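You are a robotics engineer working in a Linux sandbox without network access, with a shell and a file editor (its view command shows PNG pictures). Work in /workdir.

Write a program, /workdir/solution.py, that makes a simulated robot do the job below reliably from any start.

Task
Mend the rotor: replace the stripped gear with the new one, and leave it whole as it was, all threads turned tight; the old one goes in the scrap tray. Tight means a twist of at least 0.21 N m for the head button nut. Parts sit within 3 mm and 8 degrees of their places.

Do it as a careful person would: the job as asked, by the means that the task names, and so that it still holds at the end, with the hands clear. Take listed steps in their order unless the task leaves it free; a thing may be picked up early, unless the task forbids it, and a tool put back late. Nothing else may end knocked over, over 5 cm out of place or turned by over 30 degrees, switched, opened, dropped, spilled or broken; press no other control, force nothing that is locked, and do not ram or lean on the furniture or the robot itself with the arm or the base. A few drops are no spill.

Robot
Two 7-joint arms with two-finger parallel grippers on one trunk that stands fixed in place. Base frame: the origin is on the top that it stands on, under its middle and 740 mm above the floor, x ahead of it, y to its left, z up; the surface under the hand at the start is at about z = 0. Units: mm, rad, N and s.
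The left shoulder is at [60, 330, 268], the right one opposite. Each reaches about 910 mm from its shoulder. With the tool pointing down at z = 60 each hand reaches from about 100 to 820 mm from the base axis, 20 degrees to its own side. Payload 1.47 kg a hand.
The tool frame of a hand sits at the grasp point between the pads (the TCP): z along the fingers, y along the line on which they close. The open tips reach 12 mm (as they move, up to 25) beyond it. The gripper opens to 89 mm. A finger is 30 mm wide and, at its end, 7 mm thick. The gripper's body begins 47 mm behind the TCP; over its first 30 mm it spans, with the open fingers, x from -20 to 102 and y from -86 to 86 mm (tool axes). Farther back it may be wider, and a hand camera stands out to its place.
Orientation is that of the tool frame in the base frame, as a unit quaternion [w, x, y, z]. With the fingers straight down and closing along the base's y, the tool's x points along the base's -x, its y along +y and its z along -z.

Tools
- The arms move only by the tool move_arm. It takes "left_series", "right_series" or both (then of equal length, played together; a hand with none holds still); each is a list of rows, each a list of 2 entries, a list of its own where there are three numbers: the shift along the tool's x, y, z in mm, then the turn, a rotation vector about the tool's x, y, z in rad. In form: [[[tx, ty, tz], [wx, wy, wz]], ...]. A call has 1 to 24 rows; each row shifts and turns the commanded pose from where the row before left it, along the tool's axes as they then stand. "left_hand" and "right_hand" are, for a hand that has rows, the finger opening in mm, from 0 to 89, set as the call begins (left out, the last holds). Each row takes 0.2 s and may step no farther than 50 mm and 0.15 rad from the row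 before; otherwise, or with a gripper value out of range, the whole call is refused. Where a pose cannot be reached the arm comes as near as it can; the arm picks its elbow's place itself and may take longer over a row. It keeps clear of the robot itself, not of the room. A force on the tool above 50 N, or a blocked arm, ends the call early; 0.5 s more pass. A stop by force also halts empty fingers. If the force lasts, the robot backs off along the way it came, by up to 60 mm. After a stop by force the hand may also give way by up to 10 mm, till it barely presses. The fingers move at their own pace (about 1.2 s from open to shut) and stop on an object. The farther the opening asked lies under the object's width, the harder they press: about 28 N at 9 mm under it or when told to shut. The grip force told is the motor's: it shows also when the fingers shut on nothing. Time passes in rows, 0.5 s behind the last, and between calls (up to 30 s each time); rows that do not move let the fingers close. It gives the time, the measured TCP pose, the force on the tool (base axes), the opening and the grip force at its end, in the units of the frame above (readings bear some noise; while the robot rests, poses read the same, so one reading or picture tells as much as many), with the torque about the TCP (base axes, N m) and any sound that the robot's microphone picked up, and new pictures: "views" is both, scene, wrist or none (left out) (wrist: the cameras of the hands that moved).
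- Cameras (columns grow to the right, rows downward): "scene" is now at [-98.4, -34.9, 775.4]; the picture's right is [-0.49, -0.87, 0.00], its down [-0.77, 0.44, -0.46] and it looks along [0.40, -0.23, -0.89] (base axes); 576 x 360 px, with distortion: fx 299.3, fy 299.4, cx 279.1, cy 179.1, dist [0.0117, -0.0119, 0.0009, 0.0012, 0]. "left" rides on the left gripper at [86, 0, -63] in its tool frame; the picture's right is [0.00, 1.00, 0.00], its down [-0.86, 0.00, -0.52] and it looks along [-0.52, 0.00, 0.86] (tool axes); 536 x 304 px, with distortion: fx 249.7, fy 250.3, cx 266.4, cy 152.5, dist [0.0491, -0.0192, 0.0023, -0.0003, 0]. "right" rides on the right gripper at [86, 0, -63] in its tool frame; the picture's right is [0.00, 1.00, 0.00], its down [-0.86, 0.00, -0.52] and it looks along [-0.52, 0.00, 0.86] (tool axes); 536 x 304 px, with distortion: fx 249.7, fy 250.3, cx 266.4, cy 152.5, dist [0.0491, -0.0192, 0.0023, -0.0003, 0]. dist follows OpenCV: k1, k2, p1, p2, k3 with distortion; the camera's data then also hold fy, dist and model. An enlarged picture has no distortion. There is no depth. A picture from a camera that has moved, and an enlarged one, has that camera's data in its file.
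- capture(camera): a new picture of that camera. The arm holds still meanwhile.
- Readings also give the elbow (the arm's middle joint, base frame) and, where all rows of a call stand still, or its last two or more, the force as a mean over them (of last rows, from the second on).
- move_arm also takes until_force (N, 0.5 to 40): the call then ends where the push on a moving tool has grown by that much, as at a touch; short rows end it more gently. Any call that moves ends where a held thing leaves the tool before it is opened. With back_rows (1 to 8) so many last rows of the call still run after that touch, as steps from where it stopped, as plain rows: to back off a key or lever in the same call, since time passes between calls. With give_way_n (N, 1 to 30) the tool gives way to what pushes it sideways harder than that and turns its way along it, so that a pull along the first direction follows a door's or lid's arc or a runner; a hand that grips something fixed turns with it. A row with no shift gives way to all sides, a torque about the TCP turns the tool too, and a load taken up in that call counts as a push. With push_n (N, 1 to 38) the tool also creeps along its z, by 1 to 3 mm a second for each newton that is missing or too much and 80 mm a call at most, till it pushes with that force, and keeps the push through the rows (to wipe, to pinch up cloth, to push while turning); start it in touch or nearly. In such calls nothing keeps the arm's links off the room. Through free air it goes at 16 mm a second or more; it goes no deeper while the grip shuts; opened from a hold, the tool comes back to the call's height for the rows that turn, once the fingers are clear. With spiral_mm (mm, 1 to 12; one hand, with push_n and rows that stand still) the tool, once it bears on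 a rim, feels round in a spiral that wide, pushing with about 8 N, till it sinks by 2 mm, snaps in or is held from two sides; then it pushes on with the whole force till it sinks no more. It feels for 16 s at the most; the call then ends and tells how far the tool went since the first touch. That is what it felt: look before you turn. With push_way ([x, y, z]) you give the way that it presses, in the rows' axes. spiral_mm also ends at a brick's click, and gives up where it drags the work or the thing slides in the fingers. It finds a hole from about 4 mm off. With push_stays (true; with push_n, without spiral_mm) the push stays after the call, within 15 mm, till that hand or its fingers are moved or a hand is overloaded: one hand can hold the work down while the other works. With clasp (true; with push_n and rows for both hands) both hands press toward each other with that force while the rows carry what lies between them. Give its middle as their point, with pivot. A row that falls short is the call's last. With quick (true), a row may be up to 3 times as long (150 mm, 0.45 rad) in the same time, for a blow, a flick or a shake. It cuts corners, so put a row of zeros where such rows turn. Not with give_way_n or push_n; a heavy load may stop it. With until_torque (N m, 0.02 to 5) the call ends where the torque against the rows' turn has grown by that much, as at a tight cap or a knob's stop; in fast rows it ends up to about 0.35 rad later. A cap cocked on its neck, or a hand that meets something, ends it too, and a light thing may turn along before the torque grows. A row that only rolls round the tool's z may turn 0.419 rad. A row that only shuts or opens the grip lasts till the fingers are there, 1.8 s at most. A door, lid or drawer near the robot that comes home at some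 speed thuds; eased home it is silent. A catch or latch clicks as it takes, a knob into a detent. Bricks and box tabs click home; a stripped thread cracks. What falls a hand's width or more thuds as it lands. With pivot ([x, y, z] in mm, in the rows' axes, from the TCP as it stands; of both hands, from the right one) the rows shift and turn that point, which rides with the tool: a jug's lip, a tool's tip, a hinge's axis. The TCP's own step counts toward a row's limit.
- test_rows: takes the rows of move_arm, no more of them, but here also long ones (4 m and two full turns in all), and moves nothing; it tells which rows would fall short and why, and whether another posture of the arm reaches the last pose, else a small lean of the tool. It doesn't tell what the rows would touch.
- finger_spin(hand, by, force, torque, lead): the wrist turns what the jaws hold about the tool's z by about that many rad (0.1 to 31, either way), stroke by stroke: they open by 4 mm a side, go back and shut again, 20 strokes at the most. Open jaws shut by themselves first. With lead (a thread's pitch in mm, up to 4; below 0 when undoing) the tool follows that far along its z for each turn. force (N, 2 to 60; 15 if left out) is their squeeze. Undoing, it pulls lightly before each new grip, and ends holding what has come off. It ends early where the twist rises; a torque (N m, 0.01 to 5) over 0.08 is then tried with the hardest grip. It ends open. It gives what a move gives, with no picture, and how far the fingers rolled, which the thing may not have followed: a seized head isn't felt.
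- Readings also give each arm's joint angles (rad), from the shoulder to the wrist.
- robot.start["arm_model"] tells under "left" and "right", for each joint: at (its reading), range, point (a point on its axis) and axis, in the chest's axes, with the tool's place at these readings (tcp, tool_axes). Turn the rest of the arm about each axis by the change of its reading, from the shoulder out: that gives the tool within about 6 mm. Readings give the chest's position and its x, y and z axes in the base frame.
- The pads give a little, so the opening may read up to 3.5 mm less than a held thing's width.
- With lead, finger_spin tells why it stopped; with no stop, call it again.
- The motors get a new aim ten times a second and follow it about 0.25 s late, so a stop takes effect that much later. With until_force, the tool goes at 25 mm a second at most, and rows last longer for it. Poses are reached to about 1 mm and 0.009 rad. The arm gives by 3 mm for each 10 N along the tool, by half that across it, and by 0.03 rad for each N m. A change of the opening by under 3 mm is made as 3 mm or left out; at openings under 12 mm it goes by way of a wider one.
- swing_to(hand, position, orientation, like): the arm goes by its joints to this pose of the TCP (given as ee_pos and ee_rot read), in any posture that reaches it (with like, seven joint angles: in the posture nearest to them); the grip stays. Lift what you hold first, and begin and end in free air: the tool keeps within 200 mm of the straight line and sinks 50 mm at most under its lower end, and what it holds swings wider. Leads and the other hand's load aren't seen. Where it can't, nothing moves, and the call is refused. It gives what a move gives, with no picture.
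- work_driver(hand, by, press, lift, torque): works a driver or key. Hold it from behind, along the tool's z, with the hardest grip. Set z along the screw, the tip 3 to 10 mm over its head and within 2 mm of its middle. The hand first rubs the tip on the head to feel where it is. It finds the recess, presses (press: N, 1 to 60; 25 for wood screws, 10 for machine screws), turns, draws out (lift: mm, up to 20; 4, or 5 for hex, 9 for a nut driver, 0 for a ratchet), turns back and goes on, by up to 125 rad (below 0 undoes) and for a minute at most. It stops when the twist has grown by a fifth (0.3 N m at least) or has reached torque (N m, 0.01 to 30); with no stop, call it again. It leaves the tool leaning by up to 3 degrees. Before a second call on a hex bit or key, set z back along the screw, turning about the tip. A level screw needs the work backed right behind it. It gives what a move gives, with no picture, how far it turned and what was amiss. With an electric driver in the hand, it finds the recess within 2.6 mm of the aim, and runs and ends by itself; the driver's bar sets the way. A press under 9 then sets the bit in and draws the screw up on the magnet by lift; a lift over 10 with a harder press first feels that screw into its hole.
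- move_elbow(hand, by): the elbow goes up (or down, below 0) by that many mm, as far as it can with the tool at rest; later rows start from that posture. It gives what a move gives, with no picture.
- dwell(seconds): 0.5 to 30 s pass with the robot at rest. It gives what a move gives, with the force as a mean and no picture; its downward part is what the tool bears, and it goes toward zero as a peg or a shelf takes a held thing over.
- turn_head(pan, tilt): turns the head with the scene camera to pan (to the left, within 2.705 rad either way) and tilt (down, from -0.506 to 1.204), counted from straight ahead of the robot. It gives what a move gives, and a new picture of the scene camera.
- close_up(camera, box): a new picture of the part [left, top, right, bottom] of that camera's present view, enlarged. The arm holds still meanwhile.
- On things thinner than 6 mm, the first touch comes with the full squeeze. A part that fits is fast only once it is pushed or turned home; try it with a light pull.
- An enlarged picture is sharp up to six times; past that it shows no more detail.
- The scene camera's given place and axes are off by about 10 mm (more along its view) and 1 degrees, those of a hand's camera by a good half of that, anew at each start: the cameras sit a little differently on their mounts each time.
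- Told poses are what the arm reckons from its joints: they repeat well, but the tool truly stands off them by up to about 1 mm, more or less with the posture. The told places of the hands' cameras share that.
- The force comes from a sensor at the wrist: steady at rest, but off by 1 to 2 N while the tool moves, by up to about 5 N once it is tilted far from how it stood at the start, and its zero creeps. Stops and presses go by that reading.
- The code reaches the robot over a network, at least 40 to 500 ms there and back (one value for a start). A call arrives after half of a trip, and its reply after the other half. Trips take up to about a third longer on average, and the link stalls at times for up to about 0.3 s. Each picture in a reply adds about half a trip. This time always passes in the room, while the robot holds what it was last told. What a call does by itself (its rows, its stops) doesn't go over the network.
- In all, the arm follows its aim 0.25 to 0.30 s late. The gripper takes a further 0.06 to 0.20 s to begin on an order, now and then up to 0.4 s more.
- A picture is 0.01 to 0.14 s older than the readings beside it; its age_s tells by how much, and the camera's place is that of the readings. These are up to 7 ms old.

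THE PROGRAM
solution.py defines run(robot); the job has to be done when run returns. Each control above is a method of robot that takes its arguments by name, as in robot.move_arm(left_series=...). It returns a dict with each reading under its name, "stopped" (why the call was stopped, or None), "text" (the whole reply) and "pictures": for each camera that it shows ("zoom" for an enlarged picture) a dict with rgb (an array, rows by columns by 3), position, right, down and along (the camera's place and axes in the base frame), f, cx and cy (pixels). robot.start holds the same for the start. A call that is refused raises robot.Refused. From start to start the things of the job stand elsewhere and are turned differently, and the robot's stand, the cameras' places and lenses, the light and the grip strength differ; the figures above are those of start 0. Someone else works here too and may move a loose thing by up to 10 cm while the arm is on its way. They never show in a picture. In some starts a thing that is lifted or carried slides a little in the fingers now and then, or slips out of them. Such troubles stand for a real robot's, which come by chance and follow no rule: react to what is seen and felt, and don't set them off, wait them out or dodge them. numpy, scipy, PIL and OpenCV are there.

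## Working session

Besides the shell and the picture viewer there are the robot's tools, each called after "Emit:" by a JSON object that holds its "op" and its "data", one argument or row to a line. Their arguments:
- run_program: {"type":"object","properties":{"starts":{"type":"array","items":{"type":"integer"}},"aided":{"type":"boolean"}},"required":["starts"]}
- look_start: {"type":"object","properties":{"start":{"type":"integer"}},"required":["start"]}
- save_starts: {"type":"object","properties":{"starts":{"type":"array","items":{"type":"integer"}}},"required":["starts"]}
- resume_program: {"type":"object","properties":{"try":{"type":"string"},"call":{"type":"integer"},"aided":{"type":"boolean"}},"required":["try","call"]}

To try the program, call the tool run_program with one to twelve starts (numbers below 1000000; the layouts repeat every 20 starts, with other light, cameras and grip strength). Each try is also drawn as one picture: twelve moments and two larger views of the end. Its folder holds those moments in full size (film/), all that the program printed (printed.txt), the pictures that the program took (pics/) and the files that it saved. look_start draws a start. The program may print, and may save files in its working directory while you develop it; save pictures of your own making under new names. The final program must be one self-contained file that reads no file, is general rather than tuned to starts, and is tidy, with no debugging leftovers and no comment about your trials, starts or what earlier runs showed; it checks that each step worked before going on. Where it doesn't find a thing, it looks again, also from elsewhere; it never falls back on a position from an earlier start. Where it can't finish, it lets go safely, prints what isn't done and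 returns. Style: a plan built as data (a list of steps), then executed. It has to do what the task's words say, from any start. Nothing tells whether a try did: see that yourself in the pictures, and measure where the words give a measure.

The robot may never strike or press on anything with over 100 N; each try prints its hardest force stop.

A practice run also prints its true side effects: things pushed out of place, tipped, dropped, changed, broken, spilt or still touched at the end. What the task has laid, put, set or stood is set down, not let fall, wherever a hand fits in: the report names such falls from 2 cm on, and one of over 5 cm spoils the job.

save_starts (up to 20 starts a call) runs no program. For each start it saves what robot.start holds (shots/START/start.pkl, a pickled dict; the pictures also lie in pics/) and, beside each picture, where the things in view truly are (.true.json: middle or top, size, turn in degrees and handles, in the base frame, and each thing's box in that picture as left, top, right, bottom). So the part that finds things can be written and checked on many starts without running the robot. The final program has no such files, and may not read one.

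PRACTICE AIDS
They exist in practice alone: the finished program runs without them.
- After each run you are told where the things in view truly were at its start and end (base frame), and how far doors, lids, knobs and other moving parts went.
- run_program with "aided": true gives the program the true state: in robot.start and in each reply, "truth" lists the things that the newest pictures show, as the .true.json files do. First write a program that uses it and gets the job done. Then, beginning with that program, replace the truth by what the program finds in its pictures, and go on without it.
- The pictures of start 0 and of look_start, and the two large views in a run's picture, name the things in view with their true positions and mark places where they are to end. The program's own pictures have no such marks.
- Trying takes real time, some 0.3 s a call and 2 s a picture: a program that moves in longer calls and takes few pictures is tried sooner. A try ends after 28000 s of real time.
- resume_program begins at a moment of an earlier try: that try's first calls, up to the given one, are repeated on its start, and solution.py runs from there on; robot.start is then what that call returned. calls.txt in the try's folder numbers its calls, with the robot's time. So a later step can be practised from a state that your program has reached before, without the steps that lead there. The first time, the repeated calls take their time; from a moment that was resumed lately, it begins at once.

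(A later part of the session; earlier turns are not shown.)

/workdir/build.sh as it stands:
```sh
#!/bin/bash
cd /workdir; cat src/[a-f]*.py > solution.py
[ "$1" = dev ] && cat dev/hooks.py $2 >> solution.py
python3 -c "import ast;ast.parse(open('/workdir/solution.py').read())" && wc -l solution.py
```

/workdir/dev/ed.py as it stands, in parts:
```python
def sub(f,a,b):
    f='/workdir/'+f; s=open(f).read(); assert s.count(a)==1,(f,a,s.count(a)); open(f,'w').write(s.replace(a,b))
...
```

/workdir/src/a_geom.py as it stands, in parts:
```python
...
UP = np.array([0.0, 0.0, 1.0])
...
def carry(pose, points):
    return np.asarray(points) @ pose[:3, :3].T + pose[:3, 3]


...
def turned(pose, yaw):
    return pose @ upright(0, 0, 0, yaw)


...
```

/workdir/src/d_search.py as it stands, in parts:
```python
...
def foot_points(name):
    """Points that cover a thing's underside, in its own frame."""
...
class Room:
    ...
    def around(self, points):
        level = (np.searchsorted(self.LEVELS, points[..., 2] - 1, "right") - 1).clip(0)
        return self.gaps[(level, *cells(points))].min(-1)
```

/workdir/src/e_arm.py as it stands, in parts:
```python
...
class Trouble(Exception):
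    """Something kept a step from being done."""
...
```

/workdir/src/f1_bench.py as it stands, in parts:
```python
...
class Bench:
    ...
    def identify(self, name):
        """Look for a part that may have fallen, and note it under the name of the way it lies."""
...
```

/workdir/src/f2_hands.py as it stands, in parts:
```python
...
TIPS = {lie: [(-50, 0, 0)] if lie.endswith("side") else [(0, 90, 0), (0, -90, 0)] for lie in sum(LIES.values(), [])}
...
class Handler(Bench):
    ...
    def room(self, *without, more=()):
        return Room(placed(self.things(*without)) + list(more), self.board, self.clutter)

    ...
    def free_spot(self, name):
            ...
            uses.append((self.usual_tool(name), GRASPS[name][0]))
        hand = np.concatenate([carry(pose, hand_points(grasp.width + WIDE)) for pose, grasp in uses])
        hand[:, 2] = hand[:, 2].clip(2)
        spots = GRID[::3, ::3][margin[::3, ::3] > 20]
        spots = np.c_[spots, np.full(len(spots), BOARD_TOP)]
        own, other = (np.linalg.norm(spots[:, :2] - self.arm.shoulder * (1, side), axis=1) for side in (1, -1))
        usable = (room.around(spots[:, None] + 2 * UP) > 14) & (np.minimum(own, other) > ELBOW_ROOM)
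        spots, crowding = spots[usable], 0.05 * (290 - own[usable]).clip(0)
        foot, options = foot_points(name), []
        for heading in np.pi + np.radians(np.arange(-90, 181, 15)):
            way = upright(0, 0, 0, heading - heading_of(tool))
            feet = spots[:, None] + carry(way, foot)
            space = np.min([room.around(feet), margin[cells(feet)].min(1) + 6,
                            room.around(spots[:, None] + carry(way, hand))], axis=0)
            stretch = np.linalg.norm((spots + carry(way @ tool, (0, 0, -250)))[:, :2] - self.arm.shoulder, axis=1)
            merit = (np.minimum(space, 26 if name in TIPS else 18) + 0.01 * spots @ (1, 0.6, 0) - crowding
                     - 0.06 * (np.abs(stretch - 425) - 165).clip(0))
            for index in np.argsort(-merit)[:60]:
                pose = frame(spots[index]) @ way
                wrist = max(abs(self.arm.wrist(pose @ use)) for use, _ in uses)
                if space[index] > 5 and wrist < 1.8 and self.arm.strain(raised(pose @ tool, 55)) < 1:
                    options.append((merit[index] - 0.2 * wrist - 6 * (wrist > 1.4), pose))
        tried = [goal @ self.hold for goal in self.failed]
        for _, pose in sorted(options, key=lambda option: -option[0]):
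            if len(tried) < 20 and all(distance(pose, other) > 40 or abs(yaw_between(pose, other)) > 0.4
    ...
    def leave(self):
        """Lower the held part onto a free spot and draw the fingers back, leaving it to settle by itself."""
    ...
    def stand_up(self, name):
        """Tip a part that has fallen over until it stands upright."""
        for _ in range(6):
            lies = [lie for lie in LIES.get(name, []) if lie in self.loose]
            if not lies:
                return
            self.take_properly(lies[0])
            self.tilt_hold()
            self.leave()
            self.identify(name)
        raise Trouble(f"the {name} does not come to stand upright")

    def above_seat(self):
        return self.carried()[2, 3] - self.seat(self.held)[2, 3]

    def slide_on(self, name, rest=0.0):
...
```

```bash
cd /workdir; cat src/a_geom.py src/b_shapes.py
```

```text
"""Mend the rotor: strip the mast, scrap the old gear, fit the new one and rebuild the stack.

The right arm does the work and sees with its own camera. Lengths are in mm, angles in rad,
poses are 4 x 4 matrices in the base frame. A thing's own frame lies in the middle of its foot.
"""
from contextlib import suppress
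from dataclasses import dataclass, replace
from functools import cached_property
from itertools import cycle, product

import cv2
import numpy as np
from scipy.ndimage import distance_transform_edt, map_coordinates, maximum_filter1d
from scipy.spatial import ConvexHull
from scipy.spatial.transform import Rotation

UP = np.array([0.0, 0.0, 1.0])


# ---------------------------------------------------------------- geometry

def frame(shift=(0, 0, 0), turn=(0, 0, 0)):
    pose = np.eye(4)
    pose[:3, :3] = Rotation.from_rotvec(turn).as_matrix()
    pose[:3, 3] = shift
    return pose


def upright(x, y, z, yaw=0.0):
    return frame((x, y, z), (0, 0, yaw))


def carry(pose, points):
    return np.asarray(points) @ pose[:3, :3].T + pose[:3, 3]


def inverse(pose):
    return np.linalg.inv(pose)


def raised(pose, height):
    return frame(height * UP) @ pose


def turned(pose, yaw):
    return pose @ upright(0, 0, 0, yaw)


def at_height(pose, z):
    return raised(pose, z - pose[2, 3])


def turn_of(pose):
    return Rotation.from_matrix(pose[:3, :3]).as_rotvec()


def yaw_of(pose):
    return np.arctan2(pose[1, 0], pose[0, 0])


def lean_of(pose):
    return np.arccos(np.clip(pose[2, 2], -1, 1))


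def wrap(angle, period=2 * np.pi):
    return (angle + period / 2) % period - period / 2


def yaw_between(pose, goal, period=2 * np.pi):
    """The least turn that makes a thing which repeats after period (0: a round one) look as at the goal."""
    return wrap(yaw_of(goal) - yaw_of(pose), period) if period else 0.0


def turned_like(pose, goal, period):
    """The pose that looks the same as this one and has the yaw nearest to the goal's."""
    return turned(pose, yaw_of(goal) - yaw_of(pose) - yaw_between(pose, goal, period))


def distance(a, b):
    return np.linalg.norm(a[:3, 3] - b[:3, 3])


def alike(a, b):
    return distance(a, b) < 6 and np.linalg.norm(turn_of(inverse(a) @ b)) < 0.3


def pointing_down(heading, dip=0.0):
    """Tool axes with the camera looking along heading; dip lowers the camera's side."""
    return frame(turn=(0, 0, heading)) @ frame(turn=(0, np.pi - dip, 0))


def heading_of(tool):
    return np.arctan2(-tool[0, 1], tool[1, 1])


# ---------------------------------------------------------------- shapes

class Solid:
    """A convex piece of a thing."""

    def __init__(self, colour, points):
        hull = ConvexHull(points)
        self.colour = colour
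        self.points = hull.points[hull.vertices]
        self.planes = np.unique(hull.equations.round(4), axis=0)

    def moved(self, pose):
        return Solid(self.colour, carry(pose, self.points))

    def depth(self, origin, rays):
        """How far along each ray it is met; infinite where it is missed."""
        gap = -(self.planes[:, :3] @ origin + self.planes[:, 3])
        rate = rays @ self.planes[:, :3].T
        rate[np.abs(rate) < 1e-9] = 1e-9
        reach = gap / rate
        enter = np.where(rate < 0, reach, 0).max(1)
        leave = np.where(rate > 0, reach, np.inf).min(1)
        return np.where(enter < leave, enter, np.inf)


def block(colour, xs, ys, zs):
    return Solid(colour, [(x, y, z) for x in xs for y in ys for z in zs])


def lathe(colour, rings, x=0.0, y=0.0, sides=24):
    angles = np.arange(sides) * 2 * np.pi / sides
    return Solid(colour, [(x + r * np.cos(a), y + r * np.sin(a), z) for r, z in rings for a in angles])


def drum(colour, radius, zs, x=0.0, y=0.0, sides=24):
    return lathe(colour, [(radius, z) for z in zs], x, y, sides)


def rod(colour, radius, span, z, yaw=0.0):
    return drum(colour, radius, span, sides=16).moved(upright(0, 0, z, yaw) @ frame(turn=(0, np.pi / 2, 0)))


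def around(count, *solids):
    return [s.moved(upright(0, 0, 0, 2 * np.pi * k / count)) for k in range(count) for s in solids]


def rounded_square(colour, half, corner, zs):
    angles = np.radians(np.arange(0, 91, 30))
    rim = [(half - corner + corner * np.cos(a), half - corner + corner * np.sin(a)) for a in angles]
    return Solid(colour, [(i * x, j * y, z) for x, y in rim for i in (-1, 1) for j in (-1, 1) for z in zs])


def corners(solids):
    return np.concatenate([solid.points for solid in solids])


def centred(solids, pose):
    """The pose shifted so that the solids stand on the level 0, their middle over the origin."""
    points = carry(pose, corners(solids))
    return frame(-np.append((points.min(0) + points.max(0))[:2] / 2, points[:, 2].min())) @ pose


def lying(name, roll, yaw=0.0):
    """A part's body when it has been turned by yaw and then rolled over by roll, in degrees."""
    body = [solid for solid in SHAPES[name] if solid.colour != "plain"]
    pose = centred(body, frame(turn=(np.radians(roll), 0, 0)) @ upright(0, 0, 0, np.radians(yaw)))
    return [solid.moved(pose) for solid in body]


SHAPES = {
    "nut": [drum("red", 9.5, (0.1, 3.3)), lathe("red", [(16, 3.3), (16, 13.2), (10, 15), (3, 16)]),
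            drum("black", 2.7, (0, 0.1), sides=12)],
    "hub": [block("steel", (-14, 14), (-12, 12), (0, 20)),
            *around(2, rod("teal", 9, (18.5, 46.5), 10),
                    *[block("teal", (46.5, 74), (-7.7, 7.7), zs) for zs in ((2.2, 5.2), (14.8, 17.8))],
                    drum("steel", 2.2, (2, 18), x=66, sides=12), drum("steel", 4, (17.8, 19.4), x=66, sides=12))],
    "driver": [drum("brass", 12, (0.5, 14)), *around(2, block("dark", (-4, 24), (12, 15.5), (4, 10)))],
    "swashplate": [drum("steel", 8.5, (0, 2.3)), drum("blue", 22, (2.3, 12.3)), drum("plain", 15, (12.3, 16.6)),
                   drum("steel", 16.3, (16.6, 18.2)), drum("brass", 8, (18.2, 23.2)),
                   rod("plain", 1.8, (22, 46), 5.8, np.pi / 2)],
    "bridge": [block("red", (-8.5, 8.5), (15, 36), (0, 9)), block("red", (-76, 76), (-15, 15), (0, 9)),
               drum("steel", 12, (9, 14)), block("plain", (-8, 8), (36, 40), (0, 34)),
               *around(2, drum("hole", 3, (9, 9.1), x=67.2, sides=12))],
    "collar": [drum("brass", 9.9, (0, 13.4))],
    "old gear": [drum("tan", 49, (0, 8), sides=40), drum("plain", 14, (8, 22))],
    "new gear": [drum("plain", 49.3, (0, 7.9), sides=40), drum("white", 49.3, (7.9, 8), sides=40),
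                 drum("plain", 13, (8, 22)), *around(6, drum("hole", 8.5, (8, 8.1), x=30, sides=16))],
    "tray": [rounded_square("red", 70, 13, (0, 24.5))],
    "stand": [block("dark", (-85, 85), (-60, 60), (0, 15)), block("brass", (-30, 30), (-62, -53), (15, 15.2)),
              drum("plain", 36, (26, 34)), drum("plain", 5, (34, 157), sides=8),
              *around(2, drum("plain", 6, (15, 83), x=67, sides=8))],
    "board": [block("grey", (-365, 365), (-140, 140), (0, 9))],
}
# The turn after which a thing looks the same again; 0 for a round one.
PERIODS = {"nut": 0, "collar": 0, "swashplate": 0, "old gear": 0, "new gear": np.pi / 3, "tray": np.pi / 2,
           "hub": np.pi, "driver": np.pi, "board": np.pi, "bridge": 2 * np.pi, "stand": 2 * np.pi}

# A fallen part counts as a shape of its own for each way it can lie. On its side, its top faces along -y.
LIES = {name: [f"{name} on its side", f"{name} on its back"] for name in ("nut", "hub", "driver", "swashplate")}
LIES["collar"] = ["collar on its side"]
for part, lies in LIES.items():
    for lie, roll in zip(lies, (90, 180)):
        SHAPES[lie] = lying(part, roll, -54 if lie == "driver on its side" else 0)
        PERIODS[lie] = PERIODS[part] if roll == 180 else np.pi

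BOARD_TOP = 9.0
TRAY_FLOOR = 4.0
MAST_TOP = 157.0
SEATS = {"old gear": 34, "collar": 56, "bridge": 70, "swashplate": 84, "driver": 108, "hub": 126, "nut": 146}
SEATS["new gear"] = SEATS["old gear"]


def tip_reach(gap):
    """How far the finger tips reach beyond the TCP at an opening."""
    return np.interp(gap, [0, 21, 30, 44, 60, 89], [24.8, 25.4, 25.1, 24.0, 21.4, 12.6])


def fingers(gap, spare):
    """Both fingers in the tool frame, grown by spare."""
    tip, pad = tip_reach(gap), gap / 2
    rows = [(tip + spare, 7), (tip - 15, 13), (tip - 40, 27), (-47, 45)]
    return around(2, Solid("hand", [(x, y, z) for x in (-15 - spare, 15 + spare) for z, thick in rows
                                    for y in (pad - spare / 2, pad + thick + spare)]))
```

```bash
cd /workdir; cat src/d_search.py; cat src/c_vision.py
```

```text
def pin_turned(pose, pictures, arc=np.pi):
    """The swashplate's pose, turned by arc at most to where its steel pin is seen; None if it is not seen."""
    turns, across = np.arange(-arc, arc, 0.005), np.linspace(-3.9, 3.9, 27)
    x, y = np.meshgrid(across, np.arange(27, 45, 1.5))
    cos, sin = np.cos(turns)[:, None, None], np.sin(turns)[:, None, None]
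    points = carry(pose, np.stack([cos * x - sin * y, sin * x + cos * y, 5.5 + 0 * cos * x], -1))
    weights = np.interp(np.abs(across[1:] + across[:-1]) / 2, (1.9, 2.7), (1, -1))
    score = np.zeros(len(turns))
    for picture in pictures:
        pixels = picture.project(points)
        middle = pixels[:, :, 13].reshape(-1, 2)
        visible = picture.shows(middle) & (picture.first_met(middle, picture.hand()) < 0)
        light = picture.read(np.log(picture.rgb[..., 1] + 10), pixels) * visible.reshape(len(turns), -1, 1)
        streaks = np.sqrt(np.abs(np.median(np.diff(light), axis=1))) * weights
        score += np.minimum(streaks[:, :13].sum(1), streaks[:, 13:].sum(1)) + streaks.sum(1) / 2
    score = np.convolve(score, np.hanning(9) / 4, "same")
    return turned(pose, turns[score.argmax()]) if score.max() > 1.4 else None


# ---------------------------------------------------------------- the table from above

CELL = 2.0
CORNER = np.array([-60.0, -700.0])
GRID = np.stack(np.meshgrid(*[low + CELL * np.arange(n) for low, n in zip(CORNER, (360, 600))], indexing="ij"), -1)


def cells(points):
    index = np.rint((points[..., :2] - CORNER) / CELL).astype(int)
    return index[..., 0].clip(0, GRID.shape[0] - 1), index[..., 1].clip(0, GRID.shape[1] - 1)


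def paint(image, spots, value):
    """Fill the convex hull of spots, given as (column, row)."""
    hull = cv2.convexHull(np.rint(spots * 16).clip(-1e6, 1e6).astype(np.int32))
    return cv2.fillConvexPoly(image, hull, value, shift=4)


def from_above(pictures, image_of, z, hidden, grid=GRID):
    """An image laid onto the level z; 0 where the hand or a hidden solid is in the way."""
    total, count = np.zeros((2, *grid.shape[:2]), np.float32)
    for picture in pictures:
        covered = np.zeros(picture.rgb.shape[:2], np.float32)
        for solid, pose in hidden + picture.hand():
            paint(covered, picture.project(carry(pose, solid.points)), 1)
        pixels = picture.project(np.dstack([grid, np.full(grid.shape[:2], z)]))
        seen = picture.shows(pixels) & (picture.read(cv2.dilate(covered, np.ones((5, 5))), pixels) == 0)
        total += seen * picture.read(image_of(picture), pixels)
        count += seen
    return total / np.maximum(count, 1)


def templates(solids, period):
    """A shape seen from above: for each yaw, a filter for each colour that favours it inside and not beside."""
    half = int(max(np.hypot(*solid.points[:, :2].T).max() for solid in solids) / CELL) + 7
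    for yaw in np.arange(0, period or 0.01, min(0.17, 6 / half)):
        plan = np.zeros((2 * half + 1,) * 2, np.uint8)
        for number, solid in enumerate(solids):
            paint(plan, carry(upright(0, 0, 0, yaw), solid.points)[:, 1::-1] / CELL + half, number + 1)
        colours, filters = np.array(["none"] + [solid.colour for solid in solids])[plan], {}
        for colour in set(colours.flat) & set(SHADES):
            inside = (colours == colour).astype(np.float32)
            beside = cv2.dilate(inside, cv2.getStructuringElement(cv2.MORPH_ELLIPSE, (11, 11))) - inside
            filters[colour] = (inside / inside.sum() - beside / beside.sum()) * np.sqrt(inside.sum())
        total = sum(kernel.clip(0).sum() for kernel in filters.values())
        yield yaw, {colour: kernel / total for colour, kernel in filters.items()}


def likely_places(solids, period, levels, pictures, known, near=None):
    """The few upright poses at which a shape's colours match the pictures best, with their scores.

    Known solids of a like colour are left out of account. near is a point and a distance to keep within.
    """
    solids = sorted(solids, key=lambda solid: solid.points[:, 2].max())
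    tops = {solid.colour: solid.points[:, 2].max() - 1 for solid in solids[::-1] if solid.colour in SHADES}
    filters, grid, allowed = list(templates(solids, period)), GRID, True
    if near:
        point, span = near
        rows, columns = cells(point + (span + 90) * np.array([[-1], [1]]))
        grid = GRID[rows[0]:rows[1] + 1, columns[0]:columns[1] + 1]
        allowed = np.linalg.norm(grid - point[:2], axis=-1) < span
    found = []
    for level in levels:
        views = {}
        for colour, top in tops.items():
            hidden = [(solid, pose) for solid, pose in known if solid.colour in ALIKE.get(colour, [colour])]
            views[colour] = from_above(pictures, lambda picture: picture.shade(colour), level + top, hidden, grid)
        for yaw, kernels in filters:
            score = allowed * sum(cv2.filter2D(views[colour], -1, kernel, borderType=cv2.BORDER_CONSTANT)
                                  for colour, kernel in kernels.items())
            for _ in range(3):
                row, column = np.unravel_index(score.argmax(), score.shape)
                found.append((score[row, column], upright(*grid[row, column], level, yaw)))
                score[max(row - 10, 0):row + 11, max(column - 10, 0):column + 11] = 0
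    places = []
    for score, pose in sorted(found, key=lambda entry: -entry[0]):
        if score > 0.28 and all(distance(pose, other) > 20 or abs(yaw_between(pose, other, period)) > 2
                                for _, other in places):
            places.append((score, pose))
    return places[:3]


def best_of(solids, places, pictures, others):
    """The best fitting of some likely places, or None where none fits."""
    best, place = 0.0, None
    for score, guess in places:
        pose, agree = fit(solids, guess, pictures, (10, 10, 3, 0, 0, 0.2), others, reach=10)
        if agree > 0.42 and agree + score > best:
            best, place = agree + score, pose
    return place


def clutter_in(pictures, board, things):
    """Where on the board something coloured stands that is none of the known things."""
    def tint(picture):
        warmth = np.log((picture.rgb[..., 0] + 5) / (picture.rgb[..., 2] + 5))
        usual = (cv2.medianBlur(np.uint8(np.clip(128 + 200 * warmth, 0, 255)), 41) - 128.0) / 200
        return np.abs(warmth - usual).astype(np.float32)

    return (from_above(pictures, tint, BOARD_TOP, placed(things)) > 0.2) & (board_margin(board) > 12)


def board_margin(board):
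    """For each cell, how far inside the board's edge it lies."""
    local = carry(inverse(board), np.dstack([GRID, 0 * GRID[..., 0]]))[..., :2]
    return (SHAPES["board"][0].points[:, :2].max(0) - np.abs(local)).min(-1)


# ---------------------------------------------------------------- room for the hand

def hand_points(gap):
    """Points on the underside of the fingers, the gripper and its camera, in the tool frame."""
    tip, pad = tip_reach(gap), gap / 2
    points = [(x, side * (pad + out), z) for x in np.linspace(-15, 15, 5) for side in (-1, 1)
              for out, z in ((0, tip), (7, tip), (13, tip - 15), (20, tip - 28), (27, tip - 40), (43, -47))]
    for xs, ys, zs in (((-24, 24), 45, (-47, -110, -170)), ((62, 108), 24, (-47, -95)), ((-56, -32), 25, (-82,)),
                       ((-35, 35), 35, (-240,))):
        points += [(x, y, z) for x in np.linspace(*xs, 5) for y in np.linspace(-ys, ys, 7) for z in zs]
    return np.array(points)


def foot_points(name):
    """Points that cover a thing's underside, in its own frame."""
    plan = np.zeros((101, 101), np.uint8)
    for solid in SHAPES[name]:
        paint(plan, solid.points[:, 1::-1] / CELL + 50, 1)
    chosen = plan - cv2.erode(plan, np.ones((3, 3)))
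    chosen[::2, ::2], chosen[1::2, 1::2] = 0, 0
    chosen[::4, ::4] |= plan[::4, ::4]
    return np.c_[(np.argwhere(chosen) - 50) * CELL, np.full(chosen.sum(), 2.0)]


class Room:
    """How far points are, sideways, from anything that reaches up to them; below 0 inside it."""

    LEVELS = np.array([3, 9.2, 20, 24, 28, 32, 36, 44, 55, 70, 85, 100, 120, 150, 180, 220])

    def __init__(self, scene, board, clutter):
        far_edge = carry(board, SHAPES["board"][0].points)[:, 0].max()
        heights = np.clip((GRID[..., 0] - far_edge - 8) / 0.45, 0, 270)  # the leaflet leans back behind the board
        heights[board_margin(board) > 0] = BOARD_TOP
        heights[clutter] = BOARD_TOP + 13
        for foot in ((60, -330), (0, 0), (60, 330)):  # the robot's own
            heights[np.linalg.norm(GRID - foot, axis=-1) < 65] = 270
        for solid, pose in scene:
            points = carry(pose, solid.points)
            cover = paint(np.zeros(heights.shape), (points[:, :2] - CORNER)[:, ::-1] / CELL, points[:, 2].max())
            heights = np.maximum(heights, cover)
        self.gaps = CELL * np.stack([distance_transform_edt(heights < level) - distance_transform_edt(heights >= level)
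                                     for level in self.LEVELS])

    def around(self, points):
        level = (np.searchsorted(self.LEVELS, points[..., 2] - 1, "right") - 1).clip(0)
        return self.gaps[(level, *cells(points))].min(-1)


# ---------------------------------------------------------------- pictures

def ramp(value, low, high):
    return np.clip((value - low) / (high - low), 0, 1)


SHADES = {
    "red": lambda r, g, b: ramp((r - g) / (r + 12), 0.3, 0.56),
    "teal": lambda r, g, b: ramp((np.minimum(g, 2 * g - b) - r) / (g + 12), 0.15, 0.45),
    "blue": lambda r, g, b: ramp((b - np.maximum(r, g)) / (b + 12), 0.1, 0.32),
    "brass": lambda r, g, b: ramp((g - b) / (g + 12), 0.3, 0.54),
    "tan": lambda r, g, b: ramp((g - b) / (g + 12), 0.12, 0.4) * (1 - SHADES["red"](r, g, b)),
    "grey": lambda r, g, b: 1 - ramp((np.maximum(r, g) - b) / (g + 12), 0.12, 0.32),
    "dark": lambda r, g, b: np.clip(np.log(100 / (g + 1)) / 0.47, -0.3, 2.0),
    "black": lambda r, g, b: 1 - ramp(r, 45, 85),
    "white": lambda r, g, b: np.clip(np.log((np.minimum(g, b) + 1) / 100) / 0.47, -0.8, 1.3),
}
ALIKE = {"white": ["white", "plain", "steel"], "brass": ["brass", "tan"], "tan": ["brass", "tan"]}


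class Lens:
    """What is learnt about the hand camera: its colour cast and how it sits on its mount."""

    def __init__(self):
        self.gains = np.ones(3)
        self.mount = np.zeros(6)

    def balance(self, rgb):
        """Scale the colours so that the grey board reads 100 in each."""
        rows, columns = rgb.shape[:2]
        pixels = cv2.blur(rgb, (3, 3))[rows // 5:rows * 2 // 3, columns // 6:-columns // 6].reshape(-1, 3) + 1.0
        warmth = np.log(pixels[:, 0] / pixels[:, 2])
        grey = np.median(pixels[np.abs(warmth) < np.percentile(np.abs(warmth), 50)], axis=0)
        self.gains = 100 / grey


def told_pose(data):
    axes = np.array([data["right"], data["down"], data["along"]]).T
    return frame(data["position"], Rotation.from_matrix(axes).as_rotvec())


class Picture:
    def __init__(self, data, tool, gap, lens):
        self.lens, self.tool, self.gap = lens, tool, gap
        self.load = []  # the solids of a held part, which hide what lies behind them
        self.rgb = cv2.GaussianBlur(data["rgb"].astype(np.float32), (0, 0), 0.6)
        self.focal, self.centre = data["f"], np.array([data["cx"], data["cy"]]) - 0.5
        self.size = np.array(self.rgb.shape[1::-1])
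        self.told = told_pose(data)
        self.shades = {}

    def camera(self, mount=None):
        mount = self.lens.mount if mount is None else mount
        axes, pose = self.tool[:3, :3], self.told.copy()
        pose[:3, 3] += axes @ mount[:3]
        pose[:3, :3] = frame(turn=axes @ mount[3:])[:3, :3] @ pose[:3, :3]
        return pose

    def project(self, points, mount=None):
        local = carry(inverse(self.camera(mount)), points)
        return self.centre + self.focal * local[..., :2] / np.maximum(local[..., 2:], 1.0)

    def shows(self, pixels, border=2):
        return ((pixels > border) & (pixels < self.size - 1 - border)).all(-1)

    def colours(self):
        return self.rgb * self.lens.gains

    def shade(self, colour):
        if colour not in self.shades:
            self.shades[colour] = SHADES[colour](*self.colours().transpose(2, 0, 1))
        return self.shades[colour]

    def read(self, image, pixels):
        return map_coordinates(image, [pixels[..., 1], pixels[..., 0]], order=1, mode="nearest")

    def first_met(self, pixels, scene):
        """For each pixel, the number of the nearest solid in a list of (solid, pose); -1 for none."""
        camera = self.camera()
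        rays = np.c_[(pixels - self.centre) / self.focal, np.ones(len(pixels))] @ camera[:3, :3].T
        nearest, met = np.full(len(pixels), np.inf), np.full(len(pixels), -1)
        for number, (solid, pose) in enumerate(scene):
            corners = self.project(carry(pose, solid.points))
            near = np.flatnonzero(((pixels >= corners.min(0)) & (pixels <= corners.max(0))).all(1))
            depth = solid.depth(carry(inverse(pose), camera[:3, 3]), rays[near] @ pose[:3, :3])
            closer = depth < nearest[near]
            nearest[near[closer]], met[near[closer]] = depth[closer], number
        return met

    def hand(self):
        spare = 1.5 if self.lens.mount.any() else 6.0
        return [(solid, self.tool) for solid in fingers(self.gap, spare)] + self.load


def placed(things):
    return [(solid, pose) for name, pose in things.items() for solid in SHAPES[name]]


# ---------------------------------------------------------------- matching shapes to pictures

def outline(picture, solids, pose, others):
    """Points on the visible colour borders of a shape: own place, outward normal in the picture, colour."""
    scene = [(solid, pose) for solid in solids] + others + picture.hand()
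    colours = np.array([solid.colour for solid, _ in scene] + ["none"])
    points, normals, owners = [], [], []
    for number, solid in enumerate(solids):
        if solid.colour not in SHADES and solid.colour not in ("hole", "steel"):
            continue
        pixels = picture.project(carry(pose, solid.points))
        ring = ConvexHull(pixels).vertices
        ring = np.append(ring, ring[0])
        sides = np.diff(pixels[ring], axis=0)
        lengths = np.linalg.norm(sides, axis=1)
        run = np.append(0, np.cumsum(lengths))
        steps = np.linspace(0, run[-1], int(np.clip(run[-1] / 4, 12, 120)), endpoint=False) + 0.5
        side = np.searchsorted(run, steps).clip(1, len(sides)) - 1
        points.append(np.stack([np.interp(steps, run, axis) for axis in solid.points[ring].T], 1))
        normals.append(sides[side][:, ::-1] * (1, -1) / lengths[side, None])
        owners.append(np.full(len(steps), number))
    points, normals, owners = np.concatenate(points), np.concatenate(normals), np.concatenate(owners)
    pixels = picture.project(carry(pose, points))
    probes = np.concatenate([pixels + k * normals for k in (-0.4, 0.4, -2, 2)])
    met = picture.first_met(probes, scene).reshape(4, -1)
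    inner, outer = colours[met[2]], colours[met[3]]
    own = np.isin(inner, list(SHADES))
    keep = (picture.shows(pixels, 4) & (met[0] == owners) & (inner == colours[owners]) & (inner != outer)
            & (outer == colours[met[1]]) & (outer != "hand")
            & (own | np.isin(outer, list(SHADES)) & (met[3] < len(solids))))
    return points[keep], np.where(own[:, None], normals, -normals)[keep], np.where(own, inner, outer)[keep]


def find_borders(picture, pixels, normals, colours, reach):
    """How far along its normal each colour really ends, in pixels; nan where no border is seen."""
    steps = np.arange(-reach - 3.0, reach + 3.1, 0.5)
    track = pixels[:, None] + steps[:, None] * normals[:, None]
    profile = np.zeros(track.shape[:2])
    for colour in set(colours):
        profile[colours == colour] = picture.read(picture.shade(colour), track[colours == colour])
    weights = np.array([[1, 2, 3, 3, 2, 0, -2, -3, -3, -2, -1]]) / 11.0
    drop = cv2.filter2D(profile, -1, weights)[:, 5:-5]
    steps, rows = steps[5:-5], np.arange(len(drop))
    best = (drop - 0.25 * np.abs(steps) / reach)[:, 1:-1].argmax(1) + 1
    before, peak, after = (drop[rows, best + k] for k in (-1, 0, 1))
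    fine = np.clip(0.5 * (after - before) / np.maximum(2 * peak - before - after, 1e-6), -1, 1)
    return np.where(peak > 0.3, steps[best] + 0.5 * fine, np.nan)


def nudged(pose, change):
    return pose @ frame(change[:3], change[3:6])


def fit(solids, guess, pictures, slack, others=(), reach=6.0, calibrate=False):
    """Fit a shape's pose to the colour borders in pictures.

    slack is how far each of the pose's six numbers may plausibly be off, in its own axes. With
    calibrate, the camera's mount is fitted too. Gives the pose and the share of borders that agree.
    """
    lens = pictures[0].lens
    slack = np.append(slack, np.array([6, 6, 6, 0.015, 0.015, 0.015]) * calibrate)
    free, state = np.flatnonzero(slack), np.append(np.zeros(6), lens.mount)
    agree = 0.0
    for share in (1, 1, 0.6, 0.4, 0.2, 0.1, 0.1):
        pose, rates, misses = nudged(guess, state), [], []
        for picture in pictures:
            points, normals, colours = outline(picture, solids, pose, list(others))
            if len(points) < 8:
                continue
            per_mm = picture.focal / distance(picture.told, pose)
            window = max(3, int(share * reach * per_mm))
            pixels = picture.project(carry(pose, points))
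            misses.append(np.stack([find_borders(picture, pixels, normals, colours, window),
                                    np.full(len(points), max(window / 4, 0.4 * per_mm)),
                                    np.full(len(points), max(1.5, 0.8 * per_mm))], 1))
            tries = [state + 1e-3 * slack * (np.arange(12) == k) for k in free]
            rates.append(np.stack([((picture.project(carry(nudged(guess, s), points), s[6:]) - pixels)
                                    * normals).sum(1) * 1e3 for s in tries], 1))
        if not misses:
            return guess, 0.0
        (miss, scale, limit), rate = np.concatenate(misses).T, np.concatenate(rates)
        seen, step = ~np.isnan(miss), np.zeros(len(free))
        miss = np.where(seen, miss, 0)
        for _ in range(4):
            weight = seen / (1 + ((miss - rate @ step) / scale) ** 2) / (3 * scale) ** 2
            step = np.linalg.solve(rate.T * weight @ rate + np.eye(len(free)),
                                   rate.T * weight @ miss - state[free] / slack[free])
        state[free] += step * slack[free]
        lens.mount = state[6:].copy()
        agree = np.mean(seen & (np.abs(miss - rate @ step) < limit))
    return nudged(guess, state), agree


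def support(solids, pose, pictures, others):
    """How many more of a shape's pixels show its colours than not; those of a small black hole count fivefold."""
    total = 0.0
    for picture in pictures:
        pixels = np.argwhere(np.ones(picture.size))
        met = picture.first_met(pixels, [(solid, pose) for solid in solids] + others + picture.hand())
        for number, solid in enumerate(solids):
            if solid.colour in SHADES:
                shade = picture.read(picture.shade(solid.colour), pixels[met == number]).clip(0, 1)
                total += (2 * shade - 1).sum() * (5 if solid.colour == "black" else 1)
    return total
```

```bash
cd /workdir; for d in runs/*/; do if [ -f $d/log.txt ]; then n=$(grep -c "< identify" $d/log.txt); m=$(grep "< identify" $d/log.txt | grep -c "on its"); h=$(grep -c "leant on" $d/log.txt); t=$(grep -c "> tumble\|^tumble" $d/printed.txt); [ $n -gt 0 -o $h -gt 0 ] && echo "$d id=$n lying=$m leant=$h $(grep -c ' 1: ' $d/printed.txt)"; fi; done | column -c 200; ls runs | wc -l
```

```text
125bash: column: command not found
```

```bash
cd /workdir; for d in runs/*/; do if [ -f $d/log.txt ]; then n=$(grep -c "< identify" $d/log.txt); m=$(grep "< identify" $d/log.txt | grep -c "on its"); h=$(grep -c "leant on" $d/log.txt); [ $n -gt 0 -o $h -gt 0 ] && echo "$(basename $d) id=$n lying=$m leant=$h exp=$(grep -c ' 1: ' $d/printed.txt)"; fi; done | paste - - ; ls runs | tr '\n' ' '
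```

```text
022_start2 id=4 lying=3 leant=0 exp=1	023_start0 id=2 lying=0 leant=0 exp=1
023_start2 id=8 lying=6 leant=0 exp=2	024_start0 id=9 lying=5 leant=0 exp=0
024_start3 id=18 lying=9 leant=0 exp=0	025_start1 id=4 lying=3 leant=0 exp=2
025_start4 id=10 lying=6 leant=0 exp=2	027_start1 id=14 lying=8 leant=0 exp=3
027_start12 id=3 lying=2 leant=3 exp=1	027_start13 id=14 lying=8 leant=0 exp=4
027_start7 id=6 lying=5 leant=0 exp=2	028_start41 id=2 lying=0 leant=0 exp=0
028_start43 id=1 lying=0 leant=0 exp=0	028_start44 id=1 lying=0 leant=0 exp=0
028_start46 id=4 lying=0 leant=0 exp=0	028_start51 id=2 lying=0 leant=0 exp=0
033_start49 id=2 lying=0 leant=0 exp=0	033_start55 id=2 lying=0 leant=0 exp=0
033_start9 id=1 lying=1 leant=0 exp=0	037_start11 id=1 lying=0 leant=0 exp=0
038_start16 id=2 lying=0 leant=0 exp=0	038_start22 id=3 lying=0 leant=0 exp=0
038_start60 id=2 lying=0 leant=0 exp=0	038_start9 id=1 lying=0 leant=0 exp=0
040_start12 id=14 lying=10 leant=0 exp=4	040_start61 id=19 lying=15 leant=0 exp=4
040_start63 id=14 lying=10 leant=3 exp=4	040_start67 id=13 lying=9 leant=0 exp=4
002_start1 003_start4 004_start4 005_start4 006_start4 007_start4 008_start4 009_start0 009_start1 009_start10 009_start12 009_start13 009_start17 009_start18 009_start3 010_start3 011_start3 012_start3 013_start0 013_start1 013_start3 013_start4 014_start0 015_start0 015_start1 015_start3 015_start4 016_start1 016_start10 016_start11 016_start12 016_start2 016_start3 016_start4 016_start5 016_start6 016_start7 016_start8 016_start9 017_start0 017_start5 017_start7 018_start1 018_start11 018_start13 018_start14 018_start15 018_start16 018_start17 018_start19 018_start2 018_start3 018_start6 018_start9 019_start14 020_start14 021_start11 021_start14 021_start15 021_start16 021_start17 021_start5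 021_start6 021_start9 022_start0 022_start2 023_start0 023_start2 024_start0 024_start3 025_start1 025_start4 026_start20 026_start22 026_start27 026_start28 026_start30 026_start33 027_start1 027_start12 027_start13 027_start7 028_start41 028_start43 028_start44 028_start45 028_start46 028_start49 028_start51 028_start52 028_start54 028_start55 028_start56 028_start57 029_start43 030_start43 031_start43 032_start43 033_start11 033_start15 033_start46 033_start49 033_start55 033_start9 034_start11 035_start11 036_start11 037_start11 038_start16 038_start17 038_start22 038_start5 038_start6 038_start60 038_start61 038_start63 038_start64 038_start67 038_start72 038_start9 039_start17 040_start12 040_start61 040_start63 040_start67 
```

```bash
cd /workdir; N=$(grep -n "leant on" runs/027_start12/log.txt | head -1 | cut -d: -f1); sed -n "$((N-14)),$((N+6))p" runs/027_start12/log.txt | sed 's/^ *//; s/  */ /g' | cut -c1-230; head -1 runs/027_start12/log.txt | cut -c1-120; cat dev/mkres.py
```

```text
< tilt_hold held swashplate [258.5 137.2 40.7 -14.1 90. ] err [ -5.2 -20.3 11.7] 1.9
> leave
> free_spot swashplate
#277 t482.0 test_rows cpu1.1
#278 t482.0 test_rows 
#279 t482.0 test_rows 
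#280 t482.0 test_rows 
< free_spot [258. 158. 9. 30. 0.] held swashplate [258.5 137.2 40.7 -14.1 90. ] err [ -5.2 -20.3 11.7] 1.9
> carry_to [267.4 141.7 78.8 120. 122. ]
#281 t488.6 move_ n21 d[-72. -0.3 -20.9] w[ 0.16 1.57 -0.68] p[268.3,141.3,78.5] F[-0.6,-0.2,-0.2] Mz-0.07 gap44.1/27.3 q[-0.3,1.0,1.2,2.4,0.5,0.2,-2.0] 
~ swashplate [266. 146.6 50. 30. ] tilt 90
DRIFT swashplate [ -8.3 0.7 -10.2] tilt 90 yaw 0
< carry_to held swashplate [258.9 157.6 51.7 29.9 0. ] err [-7.1 11. 1.7] -0.1
#282 t490.8 move_ n2 d[-40.7 0. 25.4] w[0. 0. 0.] {'until_force': 3} p[269.5,145.5,50.3] F[-0.2,0.0,-0.8] Mz-0.01 gap44.1/28.1 q[-0.3,1.1,1.2,2.3,0.5,0.2,-2.0] STOP stopped in row 2 (right hand): the arm was blocked; the commanded
! the right forearm leant on something, up to 34 N | stops so far: 1
~ swashplate [267. 150.6 22. 30. ] tilt 90
DRIFT swashplate [ -8.3 0. -10.5] tilt 89 yaw -0
#283 t491.9 move_ n1 d[0. 0. 0.] w[0. 0. 0.] {'right_hand': 48.0} p[269.6,145.6,50.3] F[-0.2,0.1,0.0] Mz-0.01 gap48.0/0.0 q[-0.3,1.1,1.2,2.3,0.5,0.2,-2.0] 
! the right forearm leant on something, up to 4 N | stops so far: 1
~ swashplate [267.6 151.4 3. 28. ] tilt 90
DRIFT swashplate [-24.3 0.6 -0.2] tilt 89 yaw -2
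      ~ stand [ 293. -144.    9.  -91.] tilt 0; new gear [ 142.  -69.   -3. -117.] tilt 9; bridge [ 292.5 -143.8   79.  
"""mkres.py RUN PIC 'python lines using job' : dev build that goes on from the state saved beside a picture"""
import sys,pickle,base64,subprocess
run,pic,body=sys.argv[1],int(sys.argv[2]),sys.argv[3]
d=pickle.load(open(f'/workdir/runs/{run}/p{pic:03d}.pkl','rb'))
blob=base64.b64encode(pickle.dumps({k:d[k] for k in('state','mount','gains')})).decode()
open('/workdir/dev/x_res.py','w').write(f'''
import base64 as _b64
def _run(robot):
    robot.start={{**robot.start,**robot.move_arm(right_series=[[[0,0,0],[0,0,0]]],views='wrist')}}
    d=_pk.loads(_b64.b64decode("{blob}")); job=Job(robot); _S.job=job
    for k,v in d['state'].items(): setattr(job,k,v)
    job.eye.lens.mount=d['mount']; job.eye.lens.gains=d['gains']; job.clutter=np.zeros(GRID.shape[:2],bool)
'''+''.join('    '+l+'\n' for l in body.split('\n')))
subprocess.run(['/workdir/build.sh','dev','dev/x_res.py'])
```

```bash
cd /workdir; cp -r src src_v5; cat dev/ed.py; python3 - <<'E'
import sys; sys.path.insert(0,'dev')
from ed import sub
sub('src/f2_hands.py','''        foot, options = foot_points(name), []
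''','''        foot, forearm, options = foot_points(name), carry(tool, [(0, 0, -250)]) - 50 * UP, []
''')
sub('src/f2_hands.py','''                            room.around(spots[:, None] + carry(way, hand))], axis=0)
''','''                            room.around(spots[:, None] + carry(way, hand))], axis=0)
            if name in TIPS:  # the hand then lies nearly flat, with the forearm low behind it
                space = np.minimum(space, room.around(spots[:, None] + carry(way, forearm)) - 120)
''')
sub('src/f2_hands.py','''            self.leave()
            self.identify(name)
        raise Trouble(f"the {name} does not come''','''            self.leave()
            along_fingers = self.arm.pose[:3, 2]
            self.identify(name)
            pose = self.loose.get("nut on its side")  # looks much the same from both ends
            if lies[0] == "nut on its back" and pose is not None and pose[:3, 1] @ along_fingers > 0:
                self.loose["nut on its side"] = turned(pose, np.pi)
        raise Trouble(f"the {name} does not come''')
E
./build.sh dev dev/x_tip.py
```

```text
def sub(f,a,b):
    f='/workdir/'+f; s=open(f).read(); assert s.count(a)==1,(f,a,s.count(a)); open(f,'w').write(s.replace(a,b))
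def between(f,a,b,new):
    f='/workdir/'+f; s=open(f).read(); assert s.count(a)==1,(f,a,s.count(a)); i=s.index(a); j=s.index(b,i+1) if b else len(s); open(f,'w').write(s[:i]+new+s[j:])
1783 solution.py
```

Emit:
{"op": "run_program", "data": {
  "starts": [61,63,12,86],
  "aided": true
}}

```text
start 61: the program ran to its end; ended at 1664 s after 1012 calls; force stops 0; side effects: none; picture: runs/041_start61/film.png
truly, at the start (base frame, mm): mast stand middle [301.0, -149.0, 88.0], turned -146.0 degrees; tail drive gear middle [301.0, -149.0, 39.0], turned -146.0 degrees; new gear middle [131.0, 58.0, 18.0], turned 106.0 degrees; bearing bridge middle [308.0, -159.0, 96.0], turned -146.0 degrees; swashplate middle [308.0, -159.0, 105.0], turned -146.0 degrees; swash driver middle [301.0, -149.0, 124.0], turned -146.0 degrees; rotor hub middle [301.0, -149.0, 145.0], turned -146.0 degrees; head button nut middle [301.0, -149.0, 163.0], turned -146.0 degrees; stripped gear middle [301.0, -149.0, 54.0], turned -146.0 degrees; scrap top [314.0, -401.0, 13.0], turned -90.0 degrees; scrap tray middle [314.0, -401.0, 22.0], turned -90.0 degrees; rotor leaflet middle [548.0, -120.0, 133.0], turned -92.0 degrees; grey kit board middle [286.0, -141.0, 11.0], turned -90.0 degrees
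truly, at the end (base frame, mm): mast stand middle [302.0, -149.0, 88.0], turned -146.0 degrees; tail drive gear middle [301.0, -149.0, 39.0], turned -146.0 degrees; new gear middle [302.0, -149.0, 54.0], turned -146.0 degrees; bearing bridge middle [309.0, -159.0, 96.0], turned -145.0 degrees; swashplate middle [309.0, -158.0, 105.0], turned -145.0 degrees; swash driver middle [302.0, -149.0, 124.0], turned 34.0 degrees; rotor hub middle [302.0, -149.0, 145.0], turned -146.0 degrees; head button nut middle [302.0, -149.0, 163.0], turned 109.0 degrees; stripped gear middle [313.0, -402.0, 24.0], turned 45.0 degrees; scrap top [314.0, -403.0, 13.0], turned -90.0 degrees; scrap tray middle [314.0, -403.0, 22.0], turned -90.0 degrees; grey kit board middle [286.0, -141.0, 11.0], turned -90.0 degrees; rotor leaflet middle [560.0, -118.0, 133.0], turned -95.0 degrees
driver 1: driver on its side 90
driver 2: driver on its back 180
driver end: driver 0
swashplate 1: swashplate on its back 180
swashplate end: swashplate 0
collar 1: collar on its side 90
collar 2: collar 180
collar end: collar 180
nut 1: nut on its side 90
nut 2: nut on its back 180
nut end: nut 0
The nut is tight at 0.32 N m.
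The rotor is mended.
t 1664.2 calls 1012 pics 220

start 63: the program ran to its end; ended at 1609 s after 982 calls; force stops 0; side effects: none; picture: runs/041_start63/film.png
truly, at the start (base frame, mm): mast stand middle [268.0, -181.0, 88.0], turned -75.0 degrees; tail drive gear middle [268.0, -181.0, 39.0], turned -75.0 degrees; new gear middle [154.0, 25.0, 20.0], turned 33.0 degrees; bearing bridge middle [280.0, -177.0, 96.0], turned -75.0 degrees; swashplate middle [279.0, -178.0, 105.0], turned -75.0 degrees; swash driver middle [268.0, -181.0, 124.0], turned -75.0 degrees; rotor hub middle [268.0, -181.0, 145.0], turned -75.0 degrees; head button nut middle [268.0, -181.0, 163.0], turned -75.0 degrees; stripped gear middle [268.0, -181.0, 54.0], turned -75.0 degrees; scrap top [320.0, -400.0, 13.0], turned -90.0 degrees; scrap tray middle [320.0, -400.0, 22.0], turned -90.0 degrees; rotor leaflet middle [555.0, -123.0, 133.0], turned -91.0 degrees; grey kit board middle [290.0, -140.0, 11.0], turned -90.0 degrees
truly, at the end (base frame, mm): mast stand middle [268.0, -181.0, 88.0], turned -75.0 degrees; tail drive gear middle [268.0, -181.0, 39.0], turned -75.0 degrees; new gear middle [268.0, -181.0, 54.0], turned -15.0 degrees; bearing bridge middle [279.0, -177.0, 96.0], turned -75.0 degrees; swashplate middle [279.0, -177.0, 105.0], turned -74.0 degrees; swash driver middle [268.0, -180.0, 124.0], turned 105.0 degrees; rotor hub middle [268.0, -181.0, 145.0], turned -75.0 degrees; head button nut middle [268.0, -181.0, 163.0], turned -78.0 degrees; stripped gear middle [319.0, -400.0, 24.0], turned -135.0 degrees; scrap top [320.0, -400.0, 13.0], turned -90.0 degrees; scrap tray middle [320.0, -400.0, 22.0], turned -90.0 degrees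; rotor leaflet middle [555.0, -123.0, 133.0], turned -91.0 degrees; grey kit board middle [290.0, -140.0, 11.0], turned -90.0 degrees
driver 1: driver on its side 90
driver 2: driver on its back 180
driver end: driver 0
swashplate 1: swashplate on its side 90
swashplate 2: swashplate on its back 180
swashplate end: swashplate 0
collar 1: collar on its side 90
collar 2: collar 0
collar end: collar 0
nut 1: nut on its side 90
nut 2: nut on its back 180
nut end: nut 0
The nut is tight at 0.34 N m.
The rotor is mended.
t 1609.1 calls 982 pics 213

start 12: the program ran to its end; ended at 1783 s after 1046 calls; force stops 0; side effects: none; picture: runs/041_start12/film.png
truly, at the start (base frame, mm): mast stand middle [293.0, -144.0, 88.0], turned -91.0 degrees; tail drive gear middle [293.0, -144.0, 39.0], turned -91.0 degrees; new gear middle [142.0, -69.0, 19.0], turned -117.0 degrees; bearing bridge middle [305.0, -144.0, 96.0], turned -91.0 degrees; swashplate middle [305.0, -144.0, 105.0], turned -91.0 degrees; swash driver middle [293.0, -144.0, 124.0], turned -91.0 degrees; rotor hub middle [293.0, -144.0, 145.0], turned -91.0 degrees; head button nut middle [293.0, -144.0, 163.0], turned -91.0 degrees; stripped gear middle [293.0, -144.0, 54.0], turned -91.0 degrees; scrap top [320.0, -400.0, 13.0], turned -90.0 degrees; scrap tray middle [320.0, -400.0, 22.0], turned -90.0 degrees; rotor leaflet middle [549.0, -136.0, 133.0], turned -91.0 degrees; grey kit board middle [290.0, -140.0, 11.0], turned -90.0 degrees
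truly, at the end (base frame, mm): mast stand middle [293.0, -144.0, 88.0], turned -91.0 degrees; tail drive gear middle [293.0, -144.0, 39.0], turned -91.0 degrees; new gear middle [293.0, -144.0, 54.0], turned -151.0 degrees; bearing bridge middle [305.0, -144.0, 96.0], turned -91.0 degrees; swashplate middle [305.0, -144.0, 105.0], turned -91.0 degrees; swash driver middle [293.0, -144.0, 124.0], turned -91.0 degrees; rotor hub middle [293.0, -144.0, 145.0], turned -91.0 degrees; head button nut middle [293.0, -144.0, 163.0], turned -133.0 degrees; stripped gear middle [320.0, -399.0, 24.0], turned -135.0 degrees; scrap top [320.0, -400.0, 13.0], turned -90.0 degrees; scrap tray middle [320.0, -400.0, 22.0], turned -90.0 degrees; rotor leaflet middle [549.0, -136.0, 133.0], turned -91.0 degrees; grey kit board middle [290.0, -140.0, 11.0], turned -90.0 degrees
driver 1: driver on its side 90
driver 2: driver on its back 180
tumble driver the fingers did not get down to the driver on its back
swashplate 1: swashplate on its side 90
swashplate 2: swashplate on its back 180
swashplate end: swashplate 0
collar 1: collar on its side 90
collar 2: collar 0
collar end: collar 0
nut 1: nut on its side 90
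nut 2: nut on its back 180
nut end: nut 0
The nut is tight at 0.30 N m.
The rotor is mended.
t 1783.2 calls 1046 pics 230

start 86: the program ran to its end; ended at 1596 s after 976 calls; force stops 0; side effects: none; picture: runs/041_start86/film.png
truly, at the start (base frame, mm): mast stand middle [304.0, -150.0, 88.0], turned -94.0 degrees; tail drive gear middle [304.0, -150.0, 39.0], turned -94.0 degrees; new gear middle [144.0, 58.0, 19.0], turned 94.0 degrees; bearing bridge middle [316.0, -151.0, 96.0], turned -94.0 degrees; swashplate middle [316.0, -151.0, 105.0], turned -94.0 degrees; swash driver middle [304.0, -150.0, 124.0], turned -94.0 degrees; rotor hub middle [304.0, -150.0, 145.0], turned -94.0 degrees; head button nut middle [304.0, -150.0, 163.0], turned -94.0 degrees; stripped gear middle [304.0, -150.0, 54.0], turned -94.0 degrees; scrap top [320.0, -400.0, 13.0], turned -90.0 degrees; scrap tray middle [320.0, -400.0, 22.0], turned -90.0 degrees; grey kit board middle [290.0, -140.0, 11.0], turned -90.0 degrees; rotor leaflet middle [554.0, -221.0, 133.0], turned -88.0 degrees
truly, at the end (base frame, mm): mast stand middle [304.0, -150.0, 88.0], turned -94.0 degrees; tail drive gear middle [304.0, -150.0, 39.0], turned -94.0 degrees; new gear middle [304.0, -150.0, 54.0], turned 86.0 degrees; bearing bridge middle [316.0, -151.0, 96.0], turned -94.0 degrees; swashplate middle [316.0, -151.0, 105.0], turned -93.0 degrees; swash driver middle [304.0, -150.0, 124.0], turned 86.0 degrees; rotor hub middle [304.0, -150.0, 145.0], turned -95.0 degrees; head button nut middle [304.0, -150.0, 163.0], turned 148.0 degrees; stripped gear middle [319.0, -400.0, 24.0], turned -135.0 degrees; scrap top [320.0, -400.0, 13.0], turned -90.0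 degrees; scrap tray middle [320.0, -400.0, 22.0], turned -90.0 degrees; rotor leaflet middle [554.0, -221.0, 133.0], turned -88.0 degrees; grey kit board middle [290.0, -140.0, 11.0], turned -90.0 degrees
driver 1: driver on its side 90
driver 2: driver on its back 180
driver end: driver 0
swashplate 1: swashplate on its side 90
swashplate 2: swashplate on its back 180
swashplate end: swashplate 0
collar 1: collar on its side 90
collar 2: collar 0
collar end: collar 0
nut 1: nut on its side 90
tumble nut the fingers did not get down to the nut on its side
The nut is tight at 0.30 N m.
The rotor is mended.
t 1595.6 calls 976 pics 208
```

```bash
cd /workdir; grep -c "leant" runs/041_start*/log.txt; grep -nE "p\[(4[3-9][0-9]|5[0-9][0-9])\.[0-9],[-0-9.]*,(1?[0-9]?[0-9])\.[0-9]\]" runs/041_start61/log.txt | sed 's/  */ /g' | cut -c1-200 | head -30; grep -n "! " runs/041_start61/log.txt | grep -v "went since\|joints allow" | cut -c1-200 | head
```

```text
runs/041_start12/log.txt:0
runs/041_start61/log.txt:0
runs/041_start63/log.txt:0
runs/041_start86/log.txt:0
30:        ! right hand out of reach, approached as far as the arm can: row 1
56:        ! right hand out of reach, approached as far as the arm can: row 1
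138:         ! right hand out of reach, approached as far as the arm can: row 1
186:         ! right hand out of reach, approached as far as the arm can: row 1
330:       ! right hand out of reach, approached as far as the arm can: row 1
449:         ! right hand out of reach, approached as far as the arm can: row 1
500:       ! right hand out of reach, approached as far as the arm can: row 1
507:       ! right hand out of reach, approached as far as the arm can: row 1
552:           ! right hand out of reach, approached as far as the arm can: row 1
571:          ! right hand out of reach, approached as far as the arm can: row 1
```

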